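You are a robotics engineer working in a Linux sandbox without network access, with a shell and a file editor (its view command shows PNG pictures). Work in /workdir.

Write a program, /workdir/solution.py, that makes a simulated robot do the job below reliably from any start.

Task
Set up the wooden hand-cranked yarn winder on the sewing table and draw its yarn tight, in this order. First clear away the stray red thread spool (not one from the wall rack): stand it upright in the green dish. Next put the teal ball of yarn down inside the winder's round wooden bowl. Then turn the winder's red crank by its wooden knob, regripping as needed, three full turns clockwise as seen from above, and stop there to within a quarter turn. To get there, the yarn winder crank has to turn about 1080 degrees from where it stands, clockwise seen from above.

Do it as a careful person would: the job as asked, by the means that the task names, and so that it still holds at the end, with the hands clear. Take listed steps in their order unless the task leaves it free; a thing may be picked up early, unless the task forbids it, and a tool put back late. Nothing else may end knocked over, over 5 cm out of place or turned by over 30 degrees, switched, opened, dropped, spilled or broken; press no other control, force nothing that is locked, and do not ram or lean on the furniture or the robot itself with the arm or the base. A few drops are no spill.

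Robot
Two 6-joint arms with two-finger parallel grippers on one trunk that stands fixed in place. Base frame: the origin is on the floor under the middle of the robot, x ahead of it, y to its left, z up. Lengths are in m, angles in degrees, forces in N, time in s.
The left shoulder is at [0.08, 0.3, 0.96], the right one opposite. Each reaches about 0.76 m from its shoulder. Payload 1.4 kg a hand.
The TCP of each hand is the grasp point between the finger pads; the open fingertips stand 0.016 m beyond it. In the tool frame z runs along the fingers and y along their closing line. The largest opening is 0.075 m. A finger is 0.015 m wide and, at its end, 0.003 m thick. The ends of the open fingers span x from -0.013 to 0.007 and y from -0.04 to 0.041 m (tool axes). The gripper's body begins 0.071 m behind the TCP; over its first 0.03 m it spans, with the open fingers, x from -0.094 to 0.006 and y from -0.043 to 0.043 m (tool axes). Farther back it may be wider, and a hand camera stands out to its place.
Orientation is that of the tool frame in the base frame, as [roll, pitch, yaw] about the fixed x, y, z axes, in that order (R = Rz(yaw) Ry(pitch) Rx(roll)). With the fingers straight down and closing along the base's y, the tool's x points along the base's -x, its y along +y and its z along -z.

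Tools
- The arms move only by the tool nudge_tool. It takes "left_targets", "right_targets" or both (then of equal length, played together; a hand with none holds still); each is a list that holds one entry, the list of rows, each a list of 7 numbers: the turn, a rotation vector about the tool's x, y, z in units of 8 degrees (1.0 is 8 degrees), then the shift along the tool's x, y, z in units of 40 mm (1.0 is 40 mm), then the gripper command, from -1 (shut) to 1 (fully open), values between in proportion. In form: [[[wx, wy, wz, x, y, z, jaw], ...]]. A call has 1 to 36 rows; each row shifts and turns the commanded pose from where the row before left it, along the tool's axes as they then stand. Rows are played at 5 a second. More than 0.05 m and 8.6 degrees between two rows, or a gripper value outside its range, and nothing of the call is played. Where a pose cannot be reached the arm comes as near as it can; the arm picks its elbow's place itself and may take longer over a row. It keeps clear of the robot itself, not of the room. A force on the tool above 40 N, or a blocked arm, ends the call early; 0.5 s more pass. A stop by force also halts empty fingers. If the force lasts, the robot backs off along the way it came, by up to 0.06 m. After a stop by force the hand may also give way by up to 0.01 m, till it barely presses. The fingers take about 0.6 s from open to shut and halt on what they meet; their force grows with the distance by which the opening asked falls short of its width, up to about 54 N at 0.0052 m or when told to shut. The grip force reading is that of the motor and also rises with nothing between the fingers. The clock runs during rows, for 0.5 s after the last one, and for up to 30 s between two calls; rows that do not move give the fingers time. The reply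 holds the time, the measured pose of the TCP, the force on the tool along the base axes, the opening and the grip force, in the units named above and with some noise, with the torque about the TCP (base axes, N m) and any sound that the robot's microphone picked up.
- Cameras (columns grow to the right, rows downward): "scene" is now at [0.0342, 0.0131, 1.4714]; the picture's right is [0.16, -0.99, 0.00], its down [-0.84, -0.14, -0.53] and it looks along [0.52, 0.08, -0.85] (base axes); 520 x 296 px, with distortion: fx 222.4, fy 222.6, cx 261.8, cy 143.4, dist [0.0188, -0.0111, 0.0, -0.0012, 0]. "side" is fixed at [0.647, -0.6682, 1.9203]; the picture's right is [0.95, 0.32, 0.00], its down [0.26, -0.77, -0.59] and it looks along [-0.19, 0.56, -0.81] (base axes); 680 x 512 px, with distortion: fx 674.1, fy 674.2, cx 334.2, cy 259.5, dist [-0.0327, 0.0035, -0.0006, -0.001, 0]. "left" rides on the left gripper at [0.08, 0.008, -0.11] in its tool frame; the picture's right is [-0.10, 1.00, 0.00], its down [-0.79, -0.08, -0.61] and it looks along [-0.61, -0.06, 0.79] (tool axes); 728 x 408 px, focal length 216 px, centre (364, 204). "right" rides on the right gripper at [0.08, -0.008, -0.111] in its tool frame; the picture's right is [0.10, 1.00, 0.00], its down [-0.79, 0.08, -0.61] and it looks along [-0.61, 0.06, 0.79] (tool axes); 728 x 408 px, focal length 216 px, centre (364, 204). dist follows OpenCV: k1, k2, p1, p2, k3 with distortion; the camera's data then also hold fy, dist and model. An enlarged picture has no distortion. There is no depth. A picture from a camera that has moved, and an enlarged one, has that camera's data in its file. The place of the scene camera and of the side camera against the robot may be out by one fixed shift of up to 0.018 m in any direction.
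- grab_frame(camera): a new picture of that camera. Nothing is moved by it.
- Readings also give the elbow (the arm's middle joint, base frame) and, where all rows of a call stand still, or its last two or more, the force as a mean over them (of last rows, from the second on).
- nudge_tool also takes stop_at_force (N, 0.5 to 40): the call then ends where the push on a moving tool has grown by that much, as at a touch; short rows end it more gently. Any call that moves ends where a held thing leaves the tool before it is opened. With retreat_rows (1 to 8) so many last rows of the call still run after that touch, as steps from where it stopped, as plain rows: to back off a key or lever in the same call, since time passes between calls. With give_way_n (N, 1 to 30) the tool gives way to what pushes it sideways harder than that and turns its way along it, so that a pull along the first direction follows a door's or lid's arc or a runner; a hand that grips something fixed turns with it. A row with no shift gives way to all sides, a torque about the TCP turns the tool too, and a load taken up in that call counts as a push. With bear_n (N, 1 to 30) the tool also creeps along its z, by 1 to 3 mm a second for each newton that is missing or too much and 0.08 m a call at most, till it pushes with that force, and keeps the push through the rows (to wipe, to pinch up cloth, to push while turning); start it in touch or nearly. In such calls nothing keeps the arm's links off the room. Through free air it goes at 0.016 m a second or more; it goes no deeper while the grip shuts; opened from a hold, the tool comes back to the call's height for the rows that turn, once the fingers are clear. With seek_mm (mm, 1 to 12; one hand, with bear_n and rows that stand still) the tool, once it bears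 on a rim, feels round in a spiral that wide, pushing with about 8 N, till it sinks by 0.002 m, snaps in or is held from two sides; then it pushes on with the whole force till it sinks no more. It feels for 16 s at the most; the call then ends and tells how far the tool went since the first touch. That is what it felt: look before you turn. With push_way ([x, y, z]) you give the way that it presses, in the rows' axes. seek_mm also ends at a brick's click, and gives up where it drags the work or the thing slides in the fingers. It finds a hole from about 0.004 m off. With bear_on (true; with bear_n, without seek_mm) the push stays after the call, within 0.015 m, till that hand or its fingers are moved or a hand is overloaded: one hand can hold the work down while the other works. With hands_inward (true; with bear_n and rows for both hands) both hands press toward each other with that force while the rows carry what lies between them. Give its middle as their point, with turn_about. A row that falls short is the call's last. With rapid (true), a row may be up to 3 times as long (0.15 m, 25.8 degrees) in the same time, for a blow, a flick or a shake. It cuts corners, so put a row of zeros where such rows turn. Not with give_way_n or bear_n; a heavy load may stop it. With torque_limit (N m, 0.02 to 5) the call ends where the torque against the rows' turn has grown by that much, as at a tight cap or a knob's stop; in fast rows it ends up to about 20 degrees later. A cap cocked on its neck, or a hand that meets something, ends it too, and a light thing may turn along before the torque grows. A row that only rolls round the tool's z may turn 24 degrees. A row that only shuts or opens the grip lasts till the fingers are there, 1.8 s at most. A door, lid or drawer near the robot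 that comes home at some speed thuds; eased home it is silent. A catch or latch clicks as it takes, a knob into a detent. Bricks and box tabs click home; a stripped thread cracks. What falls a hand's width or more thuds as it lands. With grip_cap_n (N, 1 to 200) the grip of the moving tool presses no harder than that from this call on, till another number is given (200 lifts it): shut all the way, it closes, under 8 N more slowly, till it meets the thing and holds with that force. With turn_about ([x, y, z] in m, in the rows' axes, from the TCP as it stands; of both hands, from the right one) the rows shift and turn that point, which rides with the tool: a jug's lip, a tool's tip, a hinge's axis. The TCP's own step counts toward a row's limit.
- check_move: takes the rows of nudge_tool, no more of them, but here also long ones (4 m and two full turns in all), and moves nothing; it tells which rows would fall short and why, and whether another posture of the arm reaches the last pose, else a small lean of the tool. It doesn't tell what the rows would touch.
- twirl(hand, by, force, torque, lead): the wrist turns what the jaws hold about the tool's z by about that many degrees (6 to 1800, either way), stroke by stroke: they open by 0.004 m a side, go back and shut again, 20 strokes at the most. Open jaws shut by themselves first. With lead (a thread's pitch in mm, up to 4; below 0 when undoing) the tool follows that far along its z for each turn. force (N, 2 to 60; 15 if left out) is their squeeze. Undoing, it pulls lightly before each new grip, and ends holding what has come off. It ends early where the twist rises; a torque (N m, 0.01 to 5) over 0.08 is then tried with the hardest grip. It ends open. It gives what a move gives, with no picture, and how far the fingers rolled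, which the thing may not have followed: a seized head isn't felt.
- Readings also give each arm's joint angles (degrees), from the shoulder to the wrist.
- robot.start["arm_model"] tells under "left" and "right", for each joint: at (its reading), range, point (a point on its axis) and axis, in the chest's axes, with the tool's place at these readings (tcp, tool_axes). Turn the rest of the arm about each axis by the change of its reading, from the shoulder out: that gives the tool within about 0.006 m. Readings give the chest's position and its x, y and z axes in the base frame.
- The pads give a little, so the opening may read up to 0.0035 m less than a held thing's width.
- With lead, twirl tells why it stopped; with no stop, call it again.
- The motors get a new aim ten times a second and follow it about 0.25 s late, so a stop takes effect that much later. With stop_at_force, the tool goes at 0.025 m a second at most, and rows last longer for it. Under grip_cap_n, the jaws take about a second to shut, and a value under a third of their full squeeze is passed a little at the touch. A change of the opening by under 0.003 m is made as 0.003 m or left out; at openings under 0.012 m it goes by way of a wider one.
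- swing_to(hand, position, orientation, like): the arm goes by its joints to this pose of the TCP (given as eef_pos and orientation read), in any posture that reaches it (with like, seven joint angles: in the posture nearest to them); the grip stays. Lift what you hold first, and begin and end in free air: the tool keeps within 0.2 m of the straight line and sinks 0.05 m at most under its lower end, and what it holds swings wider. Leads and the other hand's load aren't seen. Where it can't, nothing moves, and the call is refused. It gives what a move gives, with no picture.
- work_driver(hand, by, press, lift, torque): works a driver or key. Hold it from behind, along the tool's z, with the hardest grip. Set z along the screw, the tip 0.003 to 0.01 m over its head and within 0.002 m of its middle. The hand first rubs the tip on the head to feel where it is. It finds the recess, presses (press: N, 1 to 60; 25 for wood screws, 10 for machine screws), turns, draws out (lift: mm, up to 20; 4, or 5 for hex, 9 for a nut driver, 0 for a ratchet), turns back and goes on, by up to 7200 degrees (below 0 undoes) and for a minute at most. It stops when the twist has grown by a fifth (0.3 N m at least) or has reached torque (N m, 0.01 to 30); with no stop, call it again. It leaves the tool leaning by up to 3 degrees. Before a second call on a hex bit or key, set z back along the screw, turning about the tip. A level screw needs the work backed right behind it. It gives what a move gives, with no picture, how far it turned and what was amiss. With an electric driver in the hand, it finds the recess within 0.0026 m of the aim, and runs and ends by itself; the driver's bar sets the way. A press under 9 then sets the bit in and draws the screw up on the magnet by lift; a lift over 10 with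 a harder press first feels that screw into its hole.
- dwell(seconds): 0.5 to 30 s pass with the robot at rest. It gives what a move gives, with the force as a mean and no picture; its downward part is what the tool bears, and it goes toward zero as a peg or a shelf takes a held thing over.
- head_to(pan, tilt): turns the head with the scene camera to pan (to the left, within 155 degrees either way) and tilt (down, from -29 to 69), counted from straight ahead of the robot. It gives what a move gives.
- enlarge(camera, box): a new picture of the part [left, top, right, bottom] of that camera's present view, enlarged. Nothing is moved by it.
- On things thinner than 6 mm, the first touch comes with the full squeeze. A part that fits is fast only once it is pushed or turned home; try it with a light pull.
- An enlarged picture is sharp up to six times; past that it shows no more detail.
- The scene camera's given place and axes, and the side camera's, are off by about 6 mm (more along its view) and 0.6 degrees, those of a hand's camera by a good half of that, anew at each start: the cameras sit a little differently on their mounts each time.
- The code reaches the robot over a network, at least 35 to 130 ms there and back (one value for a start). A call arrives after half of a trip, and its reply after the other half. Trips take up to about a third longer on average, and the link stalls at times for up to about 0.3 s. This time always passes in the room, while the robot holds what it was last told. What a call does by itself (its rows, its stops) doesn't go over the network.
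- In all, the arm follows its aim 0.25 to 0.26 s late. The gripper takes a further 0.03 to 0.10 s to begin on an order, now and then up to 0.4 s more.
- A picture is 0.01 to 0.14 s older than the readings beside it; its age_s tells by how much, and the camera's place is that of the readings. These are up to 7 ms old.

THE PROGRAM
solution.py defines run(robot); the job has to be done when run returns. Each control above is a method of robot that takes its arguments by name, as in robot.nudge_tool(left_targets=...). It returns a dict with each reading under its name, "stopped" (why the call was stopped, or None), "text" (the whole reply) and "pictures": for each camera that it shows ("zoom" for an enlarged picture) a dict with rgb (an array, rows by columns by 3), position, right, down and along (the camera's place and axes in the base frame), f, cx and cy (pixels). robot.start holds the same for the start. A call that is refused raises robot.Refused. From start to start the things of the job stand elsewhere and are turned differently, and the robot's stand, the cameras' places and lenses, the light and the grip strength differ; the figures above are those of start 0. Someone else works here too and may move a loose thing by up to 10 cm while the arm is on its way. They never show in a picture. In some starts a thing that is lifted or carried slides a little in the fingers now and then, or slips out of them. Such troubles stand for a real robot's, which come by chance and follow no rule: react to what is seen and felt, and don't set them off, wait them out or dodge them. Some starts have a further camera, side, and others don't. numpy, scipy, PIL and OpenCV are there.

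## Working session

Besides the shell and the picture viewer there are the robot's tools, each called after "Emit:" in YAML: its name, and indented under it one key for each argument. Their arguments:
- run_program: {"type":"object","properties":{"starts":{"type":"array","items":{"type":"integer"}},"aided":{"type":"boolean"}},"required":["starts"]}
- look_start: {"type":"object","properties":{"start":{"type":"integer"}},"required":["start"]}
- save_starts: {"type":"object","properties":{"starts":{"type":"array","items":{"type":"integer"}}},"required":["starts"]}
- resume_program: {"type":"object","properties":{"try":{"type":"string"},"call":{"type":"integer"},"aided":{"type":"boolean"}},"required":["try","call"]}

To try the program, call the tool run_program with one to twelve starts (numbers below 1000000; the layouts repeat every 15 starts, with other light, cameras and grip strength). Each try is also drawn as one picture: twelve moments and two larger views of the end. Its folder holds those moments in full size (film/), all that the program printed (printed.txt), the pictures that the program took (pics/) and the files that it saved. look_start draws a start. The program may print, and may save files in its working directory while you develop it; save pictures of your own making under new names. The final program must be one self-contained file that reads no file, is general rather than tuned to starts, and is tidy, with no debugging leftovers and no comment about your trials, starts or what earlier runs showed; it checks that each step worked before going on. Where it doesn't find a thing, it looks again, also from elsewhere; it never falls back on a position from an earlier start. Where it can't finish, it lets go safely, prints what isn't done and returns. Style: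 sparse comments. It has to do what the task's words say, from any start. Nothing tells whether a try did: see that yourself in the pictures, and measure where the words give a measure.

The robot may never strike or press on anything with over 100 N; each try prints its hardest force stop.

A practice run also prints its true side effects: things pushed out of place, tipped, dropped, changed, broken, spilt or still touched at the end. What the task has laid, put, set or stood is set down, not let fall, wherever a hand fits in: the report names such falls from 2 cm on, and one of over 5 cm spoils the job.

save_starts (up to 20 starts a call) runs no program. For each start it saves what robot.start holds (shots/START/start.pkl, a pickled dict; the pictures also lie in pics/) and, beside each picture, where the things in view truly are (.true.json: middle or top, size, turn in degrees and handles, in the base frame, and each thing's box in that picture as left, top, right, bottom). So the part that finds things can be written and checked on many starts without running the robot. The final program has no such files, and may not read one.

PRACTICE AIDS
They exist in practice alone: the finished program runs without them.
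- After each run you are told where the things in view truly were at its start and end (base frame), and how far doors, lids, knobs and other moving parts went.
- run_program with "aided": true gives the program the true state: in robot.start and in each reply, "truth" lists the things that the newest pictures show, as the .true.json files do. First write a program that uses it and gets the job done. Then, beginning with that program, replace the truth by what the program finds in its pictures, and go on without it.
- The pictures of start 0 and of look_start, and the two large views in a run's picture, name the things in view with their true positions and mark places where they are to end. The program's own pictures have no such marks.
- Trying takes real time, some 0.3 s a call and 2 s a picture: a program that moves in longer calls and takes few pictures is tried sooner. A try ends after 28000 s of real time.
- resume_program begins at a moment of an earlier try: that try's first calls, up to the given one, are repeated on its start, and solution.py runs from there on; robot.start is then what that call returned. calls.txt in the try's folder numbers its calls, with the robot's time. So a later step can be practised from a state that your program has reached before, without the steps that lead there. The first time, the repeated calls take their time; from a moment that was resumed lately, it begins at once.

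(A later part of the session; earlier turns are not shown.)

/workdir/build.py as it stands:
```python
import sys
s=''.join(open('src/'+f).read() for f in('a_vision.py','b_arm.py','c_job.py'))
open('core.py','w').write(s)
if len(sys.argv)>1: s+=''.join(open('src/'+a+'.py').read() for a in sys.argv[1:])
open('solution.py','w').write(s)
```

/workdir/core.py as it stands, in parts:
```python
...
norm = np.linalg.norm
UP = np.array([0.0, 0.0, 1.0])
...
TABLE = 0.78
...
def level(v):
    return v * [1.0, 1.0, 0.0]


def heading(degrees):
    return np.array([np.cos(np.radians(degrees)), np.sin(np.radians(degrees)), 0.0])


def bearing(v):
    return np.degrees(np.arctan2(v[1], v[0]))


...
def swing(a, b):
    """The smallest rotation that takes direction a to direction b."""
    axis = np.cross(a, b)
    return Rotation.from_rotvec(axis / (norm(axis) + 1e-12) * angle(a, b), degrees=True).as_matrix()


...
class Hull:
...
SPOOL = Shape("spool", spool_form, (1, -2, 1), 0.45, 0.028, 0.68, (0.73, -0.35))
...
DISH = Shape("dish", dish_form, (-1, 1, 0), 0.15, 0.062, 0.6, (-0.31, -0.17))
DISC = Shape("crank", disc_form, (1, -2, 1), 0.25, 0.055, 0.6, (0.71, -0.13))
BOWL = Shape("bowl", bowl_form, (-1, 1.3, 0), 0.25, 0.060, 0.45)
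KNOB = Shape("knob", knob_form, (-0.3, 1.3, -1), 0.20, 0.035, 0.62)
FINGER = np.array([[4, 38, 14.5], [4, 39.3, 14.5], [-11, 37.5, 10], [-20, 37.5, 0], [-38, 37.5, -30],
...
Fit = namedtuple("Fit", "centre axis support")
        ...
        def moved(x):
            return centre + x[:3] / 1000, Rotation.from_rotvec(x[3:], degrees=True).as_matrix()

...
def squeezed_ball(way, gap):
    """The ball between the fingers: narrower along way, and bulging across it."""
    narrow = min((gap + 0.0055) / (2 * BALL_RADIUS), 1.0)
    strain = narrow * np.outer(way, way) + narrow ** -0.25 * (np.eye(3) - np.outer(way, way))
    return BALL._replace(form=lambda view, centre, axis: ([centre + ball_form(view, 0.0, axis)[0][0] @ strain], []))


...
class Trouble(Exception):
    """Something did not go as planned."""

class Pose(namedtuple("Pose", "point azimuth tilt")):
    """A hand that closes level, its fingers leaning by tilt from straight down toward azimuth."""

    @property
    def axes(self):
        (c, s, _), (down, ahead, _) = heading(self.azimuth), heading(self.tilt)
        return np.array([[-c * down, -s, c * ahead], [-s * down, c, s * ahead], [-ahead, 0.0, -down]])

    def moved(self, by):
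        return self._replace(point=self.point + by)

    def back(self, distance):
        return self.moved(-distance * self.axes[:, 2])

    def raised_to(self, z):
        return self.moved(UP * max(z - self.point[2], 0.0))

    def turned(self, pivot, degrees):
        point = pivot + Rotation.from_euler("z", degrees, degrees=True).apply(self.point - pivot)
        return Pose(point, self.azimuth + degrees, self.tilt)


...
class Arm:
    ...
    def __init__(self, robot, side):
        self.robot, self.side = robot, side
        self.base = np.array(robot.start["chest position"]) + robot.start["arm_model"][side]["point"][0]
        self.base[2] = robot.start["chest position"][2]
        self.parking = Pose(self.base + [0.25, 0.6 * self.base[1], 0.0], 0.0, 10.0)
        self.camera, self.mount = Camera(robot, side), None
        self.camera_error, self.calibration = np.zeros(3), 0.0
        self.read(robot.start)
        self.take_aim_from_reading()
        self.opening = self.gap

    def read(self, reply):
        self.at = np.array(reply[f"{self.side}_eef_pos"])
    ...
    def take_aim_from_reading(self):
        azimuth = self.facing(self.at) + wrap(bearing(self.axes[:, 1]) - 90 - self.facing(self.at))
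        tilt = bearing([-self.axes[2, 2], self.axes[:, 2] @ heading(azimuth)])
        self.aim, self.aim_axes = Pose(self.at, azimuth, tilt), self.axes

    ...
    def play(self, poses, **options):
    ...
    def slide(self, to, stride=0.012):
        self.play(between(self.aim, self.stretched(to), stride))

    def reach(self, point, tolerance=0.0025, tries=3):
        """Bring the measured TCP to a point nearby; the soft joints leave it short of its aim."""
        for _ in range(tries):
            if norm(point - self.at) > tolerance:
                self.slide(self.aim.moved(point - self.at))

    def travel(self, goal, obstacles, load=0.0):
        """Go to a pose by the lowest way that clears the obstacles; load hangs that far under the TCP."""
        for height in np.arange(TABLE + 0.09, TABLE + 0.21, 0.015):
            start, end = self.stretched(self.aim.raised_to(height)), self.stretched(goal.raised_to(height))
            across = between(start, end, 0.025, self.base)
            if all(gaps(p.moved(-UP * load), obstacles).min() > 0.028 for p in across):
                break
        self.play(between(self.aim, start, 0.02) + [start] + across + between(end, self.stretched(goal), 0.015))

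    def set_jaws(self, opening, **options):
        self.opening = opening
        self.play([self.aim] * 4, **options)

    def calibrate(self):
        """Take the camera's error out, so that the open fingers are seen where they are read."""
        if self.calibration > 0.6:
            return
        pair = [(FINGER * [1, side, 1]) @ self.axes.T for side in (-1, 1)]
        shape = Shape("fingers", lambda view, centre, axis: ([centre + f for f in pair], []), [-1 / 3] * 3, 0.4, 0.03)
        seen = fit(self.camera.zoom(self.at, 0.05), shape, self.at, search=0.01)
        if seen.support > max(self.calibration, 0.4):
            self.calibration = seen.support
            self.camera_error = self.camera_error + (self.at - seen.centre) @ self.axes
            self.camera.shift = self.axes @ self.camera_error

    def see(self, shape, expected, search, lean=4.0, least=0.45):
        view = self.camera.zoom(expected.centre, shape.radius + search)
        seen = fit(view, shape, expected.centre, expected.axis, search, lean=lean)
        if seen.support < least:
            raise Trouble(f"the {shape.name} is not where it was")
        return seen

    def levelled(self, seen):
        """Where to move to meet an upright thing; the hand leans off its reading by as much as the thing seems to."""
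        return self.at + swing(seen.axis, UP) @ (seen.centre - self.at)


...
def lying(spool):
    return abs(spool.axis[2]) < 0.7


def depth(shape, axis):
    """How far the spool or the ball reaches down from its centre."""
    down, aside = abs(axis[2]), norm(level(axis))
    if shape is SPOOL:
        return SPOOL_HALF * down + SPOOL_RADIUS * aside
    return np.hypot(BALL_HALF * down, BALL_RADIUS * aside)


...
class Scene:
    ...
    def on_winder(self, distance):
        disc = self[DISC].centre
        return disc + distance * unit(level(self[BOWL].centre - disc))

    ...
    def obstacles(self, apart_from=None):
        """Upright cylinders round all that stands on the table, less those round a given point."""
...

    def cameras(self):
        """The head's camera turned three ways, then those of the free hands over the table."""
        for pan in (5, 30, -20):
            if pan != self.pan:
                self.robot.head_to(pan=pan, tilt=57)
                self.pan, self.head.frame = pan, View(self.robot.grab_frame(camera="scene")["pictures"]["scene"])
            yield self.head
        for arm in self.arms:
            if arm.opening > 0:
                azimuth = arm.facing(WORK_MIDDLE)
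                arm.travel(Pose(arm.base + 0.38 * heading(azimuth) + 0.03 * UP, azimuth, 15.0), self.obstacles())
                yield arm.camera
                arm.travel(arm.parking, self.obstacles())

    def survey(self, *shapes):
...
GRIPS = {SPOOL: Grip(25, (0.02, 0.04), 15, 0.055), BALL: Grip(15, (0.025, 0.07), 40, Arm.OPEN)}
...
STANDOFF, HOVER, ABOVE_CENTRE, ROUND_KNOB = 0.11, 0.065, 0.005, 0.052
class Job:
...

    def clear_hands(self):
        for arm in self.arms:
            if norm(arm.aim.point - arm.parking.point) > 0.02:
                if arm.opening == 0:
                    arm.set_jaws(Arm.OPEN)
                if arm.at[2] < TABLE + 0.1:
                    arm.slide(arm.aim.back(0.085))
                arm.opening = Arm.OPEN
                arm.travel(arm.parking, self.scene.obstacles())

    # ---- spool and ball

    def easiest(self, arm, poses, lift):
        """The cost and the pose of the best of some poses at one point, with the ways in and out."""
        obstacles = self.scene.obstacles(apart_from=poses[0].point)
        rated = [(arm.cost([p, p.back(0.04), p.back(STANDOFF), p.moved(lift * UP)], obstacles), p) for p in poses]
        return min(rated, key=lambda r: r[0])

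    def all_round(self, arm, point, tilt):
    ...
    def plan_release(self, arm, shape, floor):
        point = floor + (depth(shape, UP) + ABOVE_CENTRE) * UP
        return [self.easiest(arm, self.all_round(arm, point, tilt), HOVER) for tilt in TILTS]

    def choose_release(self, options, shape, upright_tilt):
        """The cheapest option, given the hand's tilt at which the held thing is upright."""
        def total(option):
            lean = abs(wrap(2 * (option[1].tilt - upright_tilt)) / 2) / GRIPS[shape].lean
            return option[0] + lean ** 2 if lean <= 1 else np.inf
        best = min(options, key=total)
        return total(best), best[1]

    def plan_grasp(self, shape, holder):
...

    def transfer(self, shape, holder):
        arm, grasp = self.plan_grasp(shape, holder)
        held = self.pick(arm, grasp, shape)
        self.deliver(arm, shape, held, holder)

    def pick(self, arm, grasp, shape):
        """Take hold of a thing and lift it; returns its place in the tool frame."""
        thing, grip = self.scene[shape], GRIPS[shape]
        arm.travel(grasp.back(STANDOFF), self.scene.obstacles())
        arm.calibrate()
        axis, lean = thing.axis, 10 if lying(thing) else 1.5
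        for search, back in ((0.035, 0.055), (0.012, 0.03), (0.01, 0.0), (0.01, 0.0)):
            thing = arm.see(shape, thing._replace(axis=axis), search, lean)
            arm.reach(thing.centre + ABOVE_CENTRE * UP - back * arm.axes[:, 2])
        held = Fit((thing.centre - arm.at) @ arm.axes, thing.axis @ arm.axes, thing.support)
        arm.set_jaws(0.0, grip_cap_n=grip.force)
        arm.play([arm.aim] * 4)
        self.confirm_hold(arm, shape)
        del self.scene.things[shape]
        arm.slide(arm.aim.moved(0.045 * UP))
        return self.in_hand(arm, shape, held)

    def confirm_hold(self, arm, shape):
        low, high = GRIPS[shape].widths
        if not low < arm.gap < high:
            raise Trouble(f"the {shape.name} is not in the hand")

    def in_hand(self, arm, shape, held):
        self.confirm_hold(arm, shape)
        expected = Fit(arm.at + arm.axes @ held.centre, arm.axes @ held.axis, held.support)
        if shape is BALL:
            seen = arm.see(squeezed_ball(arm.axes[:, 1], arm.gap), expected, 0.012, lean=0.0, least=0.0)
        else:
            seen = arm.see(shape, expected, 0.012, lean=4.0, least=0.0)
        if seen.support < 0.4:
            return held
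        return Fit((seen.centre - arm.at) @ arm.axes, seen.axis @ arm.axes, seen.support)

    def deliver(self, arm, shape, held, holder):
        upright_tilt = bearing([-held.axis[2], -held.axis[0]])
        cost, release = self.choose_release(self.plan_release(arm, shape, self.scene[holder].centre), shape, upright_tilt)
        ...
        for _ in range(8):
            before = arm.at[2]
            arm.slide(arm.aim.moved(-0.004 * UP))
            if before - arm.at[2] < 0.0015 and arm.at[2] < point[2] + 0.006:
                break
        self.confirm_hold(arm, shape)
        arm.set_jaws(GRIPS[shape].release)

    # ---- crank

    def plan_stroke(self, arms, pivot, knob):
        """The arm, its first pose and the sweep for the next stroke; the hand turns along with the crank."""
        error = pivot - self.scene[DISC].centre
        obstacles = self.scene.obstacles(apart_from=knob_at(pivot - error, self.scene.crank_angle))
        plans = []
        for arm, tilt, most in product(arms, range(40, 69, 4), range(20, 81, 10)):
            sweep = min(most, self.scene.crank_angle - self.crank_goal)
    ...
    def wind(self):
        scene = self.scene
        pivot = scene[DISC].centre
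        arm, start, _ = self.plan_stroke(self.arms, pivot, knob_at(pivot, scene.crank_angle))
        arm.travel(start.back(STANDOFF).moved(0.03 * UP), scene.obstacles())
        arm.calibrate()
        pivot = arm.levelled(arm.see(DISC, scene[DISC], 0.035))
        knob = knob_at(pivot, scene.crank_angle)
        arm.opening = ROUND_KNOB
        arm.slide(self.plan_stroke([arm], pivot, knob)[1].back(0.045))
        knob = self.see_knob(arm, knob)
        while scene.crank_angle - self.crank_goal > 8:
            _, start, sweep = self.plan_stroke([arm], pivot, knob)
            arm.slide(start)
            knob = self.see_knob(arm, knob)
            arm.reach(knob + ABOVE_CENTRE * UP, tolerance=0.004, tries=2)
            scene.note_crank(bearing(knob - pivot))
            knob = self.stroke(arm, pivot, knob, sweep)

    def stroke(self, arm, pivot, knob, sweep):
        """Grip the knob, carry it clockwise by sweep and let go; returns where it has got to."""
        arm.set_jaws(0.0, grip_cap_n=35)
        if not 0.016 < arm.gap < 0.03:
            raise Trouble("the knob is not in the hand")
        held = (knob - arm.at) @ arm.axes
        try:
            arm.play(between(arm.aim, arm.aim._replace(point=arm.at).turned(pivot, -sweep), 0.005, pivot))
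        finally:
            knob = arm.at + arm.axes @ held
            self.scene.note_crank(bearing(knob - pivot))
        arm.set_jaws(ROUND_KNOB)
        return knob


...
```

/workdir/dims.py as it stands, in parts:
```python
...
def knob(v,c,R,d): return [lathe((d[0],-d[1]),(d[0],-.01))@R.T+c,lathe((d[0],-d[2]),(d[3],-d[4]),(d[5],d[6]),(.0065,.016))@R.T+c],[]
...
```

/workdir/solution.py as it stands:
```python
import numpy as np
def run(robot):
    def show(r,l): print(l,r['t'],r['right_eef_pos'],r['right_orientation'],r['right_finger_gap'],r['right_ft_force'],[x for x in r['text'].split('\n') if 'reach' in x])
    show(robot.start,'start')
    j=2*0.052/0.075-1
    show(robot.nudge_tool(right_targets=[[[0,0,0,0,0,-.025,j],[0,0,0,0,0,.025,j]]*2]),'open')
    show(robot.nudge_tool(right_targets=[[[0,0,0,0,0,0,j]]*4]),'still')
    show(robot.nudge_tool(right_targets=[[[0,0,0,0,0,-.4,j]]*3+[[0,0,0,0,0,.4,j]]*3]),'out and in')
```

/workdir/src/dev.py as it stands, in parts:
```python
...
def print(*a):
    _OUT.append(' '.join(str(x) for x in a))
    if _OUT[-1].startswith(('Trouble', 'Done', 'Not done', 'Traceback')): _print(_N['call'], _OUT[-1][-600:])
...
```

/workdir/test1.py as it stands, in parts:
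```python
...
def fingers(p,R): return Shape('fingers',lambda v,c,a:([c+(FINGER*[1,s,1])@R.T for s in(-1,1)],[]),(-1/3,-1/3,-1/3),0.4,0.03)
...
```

View /workdir/a.png

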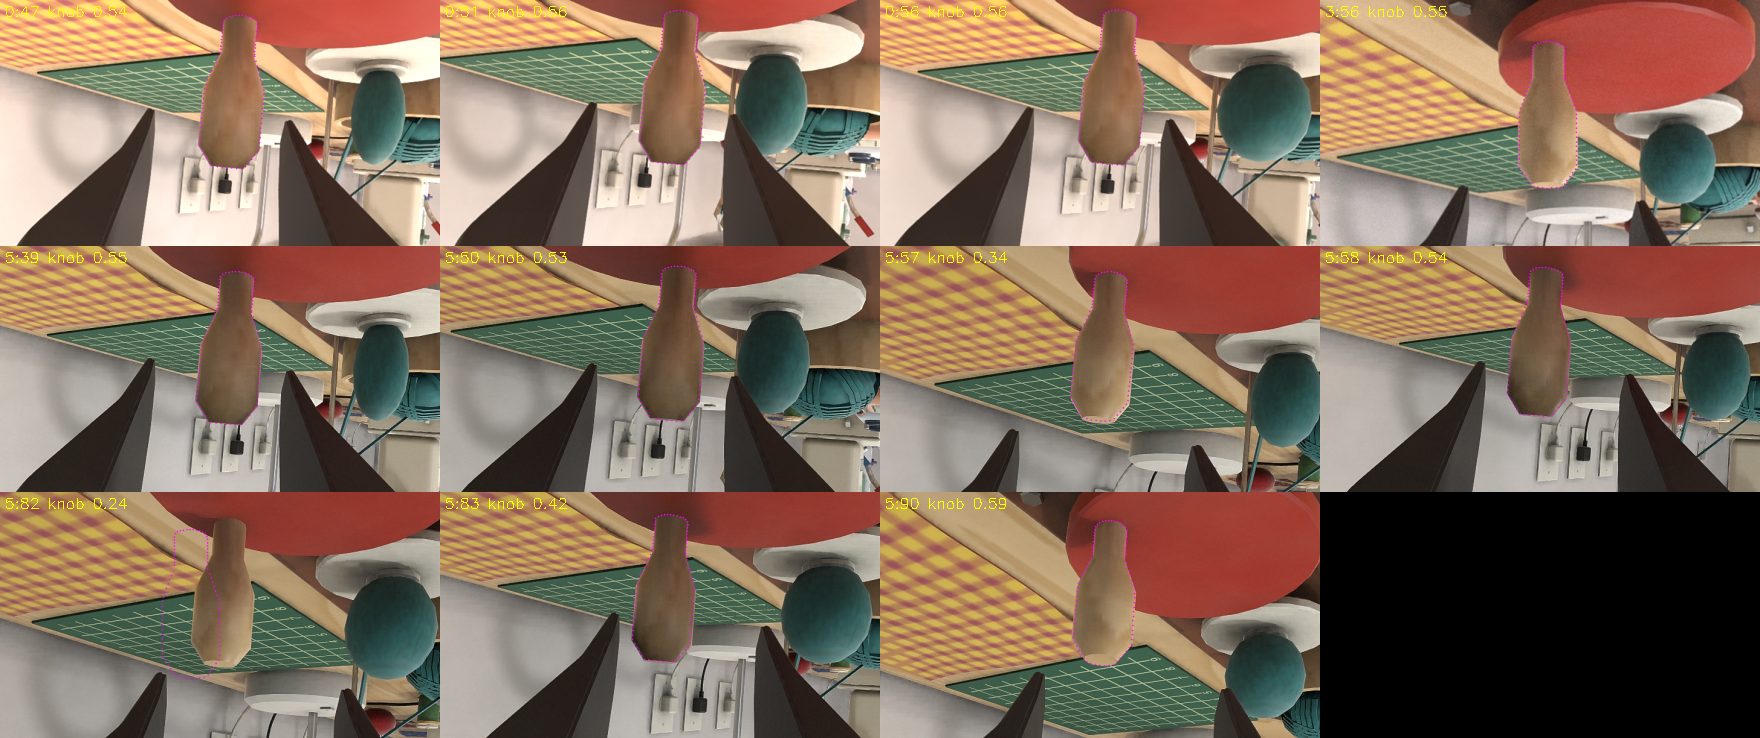

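```bash
cd /workdir && cat t_plan.py && python3 - <<'E'
import re
def sub(f,a,b):
    s=open(f).read(); assert s.count(a)==1,(f,a,s.count(a)); open(f,'w').write(s.replace(a,b))
sub('src/a_vision.py','(-0.3, 1.3, -1), 0.20, 0.035, 0.62)','(-0.3, 1.3, -1), 0.20, 0.035, 0.5)')
f='src/b_arm.py'
sub(f,'''class Pose(namedtuple''','''class NotSeen(Trouble):
    """A thing is not where it was seen before."""


class Pose(namedtuple''')
sub(f,'raise Trouble(f"the {shape.name} is not where it was")','raise NotSeen(f"the {shape.name} is not where it was")')
sub(f,'''        self.opening = self.gap
''','''        self.opening = self.gap
        self.load, self.held = None, None
''')
sub(f,'''    def travel(self, goal, obstacles, load=0.0):
        """Go to a pose by the lowest way that clears the obstacles; load hangs that far under the TCP."""
''','''    def travel(self, goal, obstacles):
        """Go to a pose by the lowest way that clears the obstacles."""
        load = 0.02 if self.load else 0.0
''')
sub(f,'''    def set_jaws(''','''    def park(self, obstacles):
        if norm(self.aim.point - self.parking.point) > 0.02:
            if self.at[2] < TABLE + 0.1:
                self.slide(self.aim.back(0.085))
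            self.opening = self.OPEN
            self.travel(self.parking, obstacles)
            if norm(self.at - self.aim.point) > 0.01:
                self.take_aim_from_reading()

    def set_jaws(''')
f='src/c_job.py'
sub(f,'''                arm.travel(arm.parking, self.obstacles())
''','''                arm.park(self.obstacles())
''')
sub(f,'''    def cameras(self):''','''    def free_spots(self):
        """Places on the table in front of the winder, the roomiest first."""
        posts = np.array(self.obstacles())
        spots = [level(self.on_winder(along)) + [-front, 0.0, TABLE]
                 for along in np.arange(0.03, 0.25, 0.05) for front in (0.15, 0.21, 0.27)]
        return sorted(spots, key=lambda spot: -min(norm(posts[:, :2] - spot[:2], axis=1) - posts[:, 2]))[:6]

    def cameras(self):''')
s=open(f).read()
a=s.index('    def clear_hands(self):'); b=s.index('    # ---- spool and ball')
s=s[:a]+'''    def clear_hands(self):
        for arm in self.arms:
            if arm.load and self.holding(arm):
                self.put_aside(arm)
            if arm.opening == 0:
                arm.load = None
                arm.set_jaws(Arm.OPEN)
            arm.park(self.scene.obstacles())

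'''+s[b:]
a=s.index('    def transfer(self'); b=s.index('    # ---- crank')
s=s[:a]+'''    def transfer(self, shape, holder):
        arm, grasp = self.plan_grasp(shape, holder)
        self.pick(arm, grasp, shape)
        for _ in range(3):
            try:
                return self.deliver(arm, holder)
            except NotSeen as trouble:
                print(f"Trouble: {trouble}")
                aside = arm.aim.raised_to(TABLE + 0.11).turned(arm.base, 35 * np.sign(arm.base[1]))
                arm.travel(aside, self.scene.obstacles())
                self.scene.survey(DISC, DISH)

    def pick(self, arm, grasp, shape):
        thing = self.scene[shape]
        arm.travel(grasp.back(STANDOFF), self.scene.obstacles())
        arm.calibrate()
        axis, lean = thing.axis, 10 if lying(thing) else 1.5
        for search, back in ((0.035, 0.055), (0.012, 0.03), (0.01, 0.0), (0.01, 0.0)):
            thing = arm.see(shape, thing._replace(axis=axis), search, lean)
            arm.reach(thing.centre + ABOVE_CENTRE * UP - back * arm.axes[:, 2])
        arm.take(shape, thing)
        arm.set_jaws(0.0, grip_cap_n=GRIPS[shape].force)
        arm.play([arm.aim] * 4)
        self.confirm_hold(arm)
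        del self.scene.things[shape]
        arm.slide(arm.aim.moved(0.045 * UP))
        self.look_at_load(arm)

    def holding(self, arm):
        low, high = GRIPS[arm.load].widths
        return low < arm.gap < high

    def confirm_hold(self, arm):
        if not self.holding(arm):
            raise Trouble(f"the {arm.load.name} is not in the hand")

    def look_at_load(self, arm):
        """See where the held thing sits; it may have slid in the fingers."""
        self.confirm_hold(arm)
        shape, lean = (SPOOL, 4.0) if arm.load is SPOOL else (squeezed_ball(arm.axes[:, 1], arm.gap), 0.0)
        seen = arm.see(shape, arm.carried(), 0.012, lean, least=0.0)
        if seen.support > 0.4:
            arm.take(arm.load, seen)

    def carry_over(self, arm, *floors):
        """Carry the load to just above the first of the places that suits the arm, and return that place."""
        upright_tilt = bearing([-arm.held.axis[2], -arm.held.axis[0]])
        for floor in floors:
            cost, release = self.choose_release(self.plan_release(arm, arm.load, floor), arm.load, upright_tilt)
            if cost < np.inf:
                hover = release.moved(HOVER * UP - 0.02 * heading(release.azimuth))
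                arm.travel(hover, self.scene.obstacles())
                arm.reach(hover.point, tolerance=0.008, tries=1)
                return floor
        raise Trouble(f"the {arm.side} hand cannot set the {arm.load.name} down there")

    def deliver(self, arm, holder):
        shape, target = arm.load, self.scene[holder]
        self.carry_over(arm, target.centre)
        for search, height in ((0.035, 0.035), (0.012, 0.008)):
            target = arm.see(holder, target._replace(axis=UP), search)
            self.look_at_load(arm)
            point = self.resting_point(arm, target)
            arm.reach(point + height * UP)
        arm.see(holder, target._replace(axis=UP), 0.012, least=0.0)
        self.set_down(arm, point)
        self.scene.things[shape] = Fit(self.scene[holder].centre + depth(shape, UP) * UP, UP, 0.0)

    def put_aside(self, arm):
        spot = self.carry_over(arm, *self.scene.free_spots())
        point = self.resting_point(arm, Fit(spot, UP, 0.0))
        arm.reach(point + 0.03 * UP)
        arm.reach(point + 0.008 * UP)
        self.set_down(arm, point)

    def resting_point(self, arm, floor):
        """Where the TCP will be when its load stands on a floor."""
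        load, righted = arm.carried(), swing(floor.axis, UP)
        return arm.levelled(floor) + depth(arm.load, righted @ load.axis) * UP - righted @ (load.centre - arm.at)

    def set_down(self, arm, point):
        """Lower the load until the hand stops following, and let go."""
        for _ in range(8):
            before = arm.at[2]
            arm.slide(arm.aim.moved(-0.004 * UP))
            if before - arm.at[2] < 0.0015 and arm.at[2] < point[2] + 0.006:
                break
        self.confirm_hold(arm)
        opening, arm.load = GRIPS[arm.load].release, None
        arm.set_jaws(opening)

'''+s[b:]
open(f,'w').write(s)
sub(f,'''            knob = arm.at + arm.axes @ held
''','''            knob = level(arm.at + arm.axes @ held) + knob[2] * UP
''')
sub(f,'''        arm.set_jaws(ROUND_KNOB)
        return knob''','''        arm.opening = ROUND_KNOB
        arm.slide(arm.aim.back(0.004), stride=0.001)
        return knob''')
sub('src/b_arm.py','''    def calibrate(self):''','''    def take(self, shape, thing):
        """Note a thing's place in the tool frame."""
        self.load, self.held = shape, thing._replace(centre=(thing.centre - self.at) @ self.axes, axis=thing.axis @ self.axes)

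    def carried(self):
        return self.held._replace(centre=self.at + self.axes @ self.held.centre, axis=self.axes @ self.held.axis)

    def calibrate(self):''')
E
python3 build.py dev && python3 -m pyflakes core.py 2>/dev/null; python3 t_plan.py | tail -5
```

```text
import pickle,json,glob,time
from core import *
import kin
np.set_printoptions(precision=3,suppress=True,linewidth=200)
class R: pass
def mk(i):
    r=R();r.start=pickle.load(open(f'shots/{i}/start.pkl','rb'));j=Job(r)
    th={}
    for f in sorted(glob.glob(f'shots/{i}/pics/*.true.json')):
        for t in json.load(open(f))['things']:
            if t['name']=='thread spool' and t['centre'][1]>.35: continue
            th.setdefault(t['name'],t)
    F=lambda c,z=None:Fit(np.array([c[0],c[1],z or c[2]]),UP,1)
    j.scene.things={DISC:F(th['yarn winder crank']['pivot'],.82),BOWL:F(th['yarn bowl']['top']),DISH:F(th['button dish']['centre'],.784),BALL:F(th['leftover yarn']['centre']),SPOOL:F(th['thread spool']['centre'])}
    j.scene.crank_angle=180.;j.crank_goal=-900.
    return j
if __name__=='__main__':
  for i in range(15):
    j=mk(i);T=dict(j.scene.things);o=[]
    v=View(j.robot.start['pictures']['scene'])
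    for sh in(DISC,DISH,BALL,SPOOL):
        ps=[v.at_height(p,T[sh].centre[2]) for p in patches(v,sh)];ps=[p for p in ps if within_work(p)]
        o.append([k for k,p in enumerate(ps) if np.linalg.norm(p-T[sh].centre)<.04])
    print(i,end=' ')
    for sh,ho in((SPOOL,DISH),(BALL,BOWL)):
        t=time.time();arm,g=j.plan_grasp(sh,ho);c,r=j.choose_release(j.plan_release(arm,sh,T[ho].centre),sh,g.tilt)
        K=kin.Kin(j.robot.start['arm_model'][arm.side],j.robot.start['chest position'])
        ok=all(K.ik(p.point,p.axes)[1]<1e-3 for p in(g,r,g.back(.11)))
        print('|',arm.side,'az %.0f tilt %d e%.2f r%.3f -> az %.0f tilt %d e%.2f r%.3f'%(g.azimuth-arm.facing(g.point),g.tilt,arm.ease(g),gaps(g,j.scene.obstacles(g.point)).min(),r.azimuth-arm.facing(r.point),r.tilt,arm.ease(r),gaps(r,j.scene.obstacles(r.point)).min()),ok,'%.1fs'%(time.time()-t),end='')
        j.scene.things[sh]=Fit(T[ho].centre+.025*UP,UP,1)
    print()
    if i in(0,1,2,12,14):
        o=[]
        while j.scene.crank_angle>-900+8:
            a,p,s=j.plan_stroke(j.arms if not o else [a],T[DISC].centre,knob_at(T[DISC].centre,j.scene.crank_angle));o.append((a.side[0],p.tilt,int(s)));j.scene.crank_angle-=s
        print('   ',len(o),o[:7])
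  print([a.ease(a.parking) for a in j.arms],j.arms[0].parking)
    21 [('r', 60, 60), ('r', 64, 50), ('r', 64, 40), ('r', 64, 40), ('r', 64, 50), ('r', 60, 60), ('r', 60, 80)]
13 | right az 0 tilt 45 e1.00 r0.018 -> az 0 tilt 45 e1.00 r0.039 True 0.6s| left az 0 tilt 40 e1.00 r0.053 -> az 0 tilt 40 e1.00 r0.034 True 0.6s
14 | right az 0 tilt 50 e0.82 r0.017 -> az 0 tilt 45 e1.00 r0.039 True 0.7s| left az -45 tilt 45 e1.00 r0.038 -> az -15 tilt 55 e1.00 r0.032 True 0.7s
    16 [('r', 56, 80), ('r', 60, 60), ('r', 60, 60), ('r', 60, 70), ('r', 56, 80), ('r', 56, 80), ('r', 60, 60)]
[1.0, 1.0] Pose(point=array([0.31, 0.48, 0.96]), azimuth=0.0, tilt=10.0)
```

```bash
cd /workdir && python3 - <<'E'
def sub(f,a,b):
    s=open(f).read(); assert s.count(a)==1,(f,a,s.count(a)); open(f,'w').write(s.replace(a,b))
sub('src/c_job.py','''            if arm.opening == 0:
                arm.load = None
''','''            arm.load = None
            if arm.opening == 0:
''')
E
python3 build.py dev
```

```text
(no output)
```

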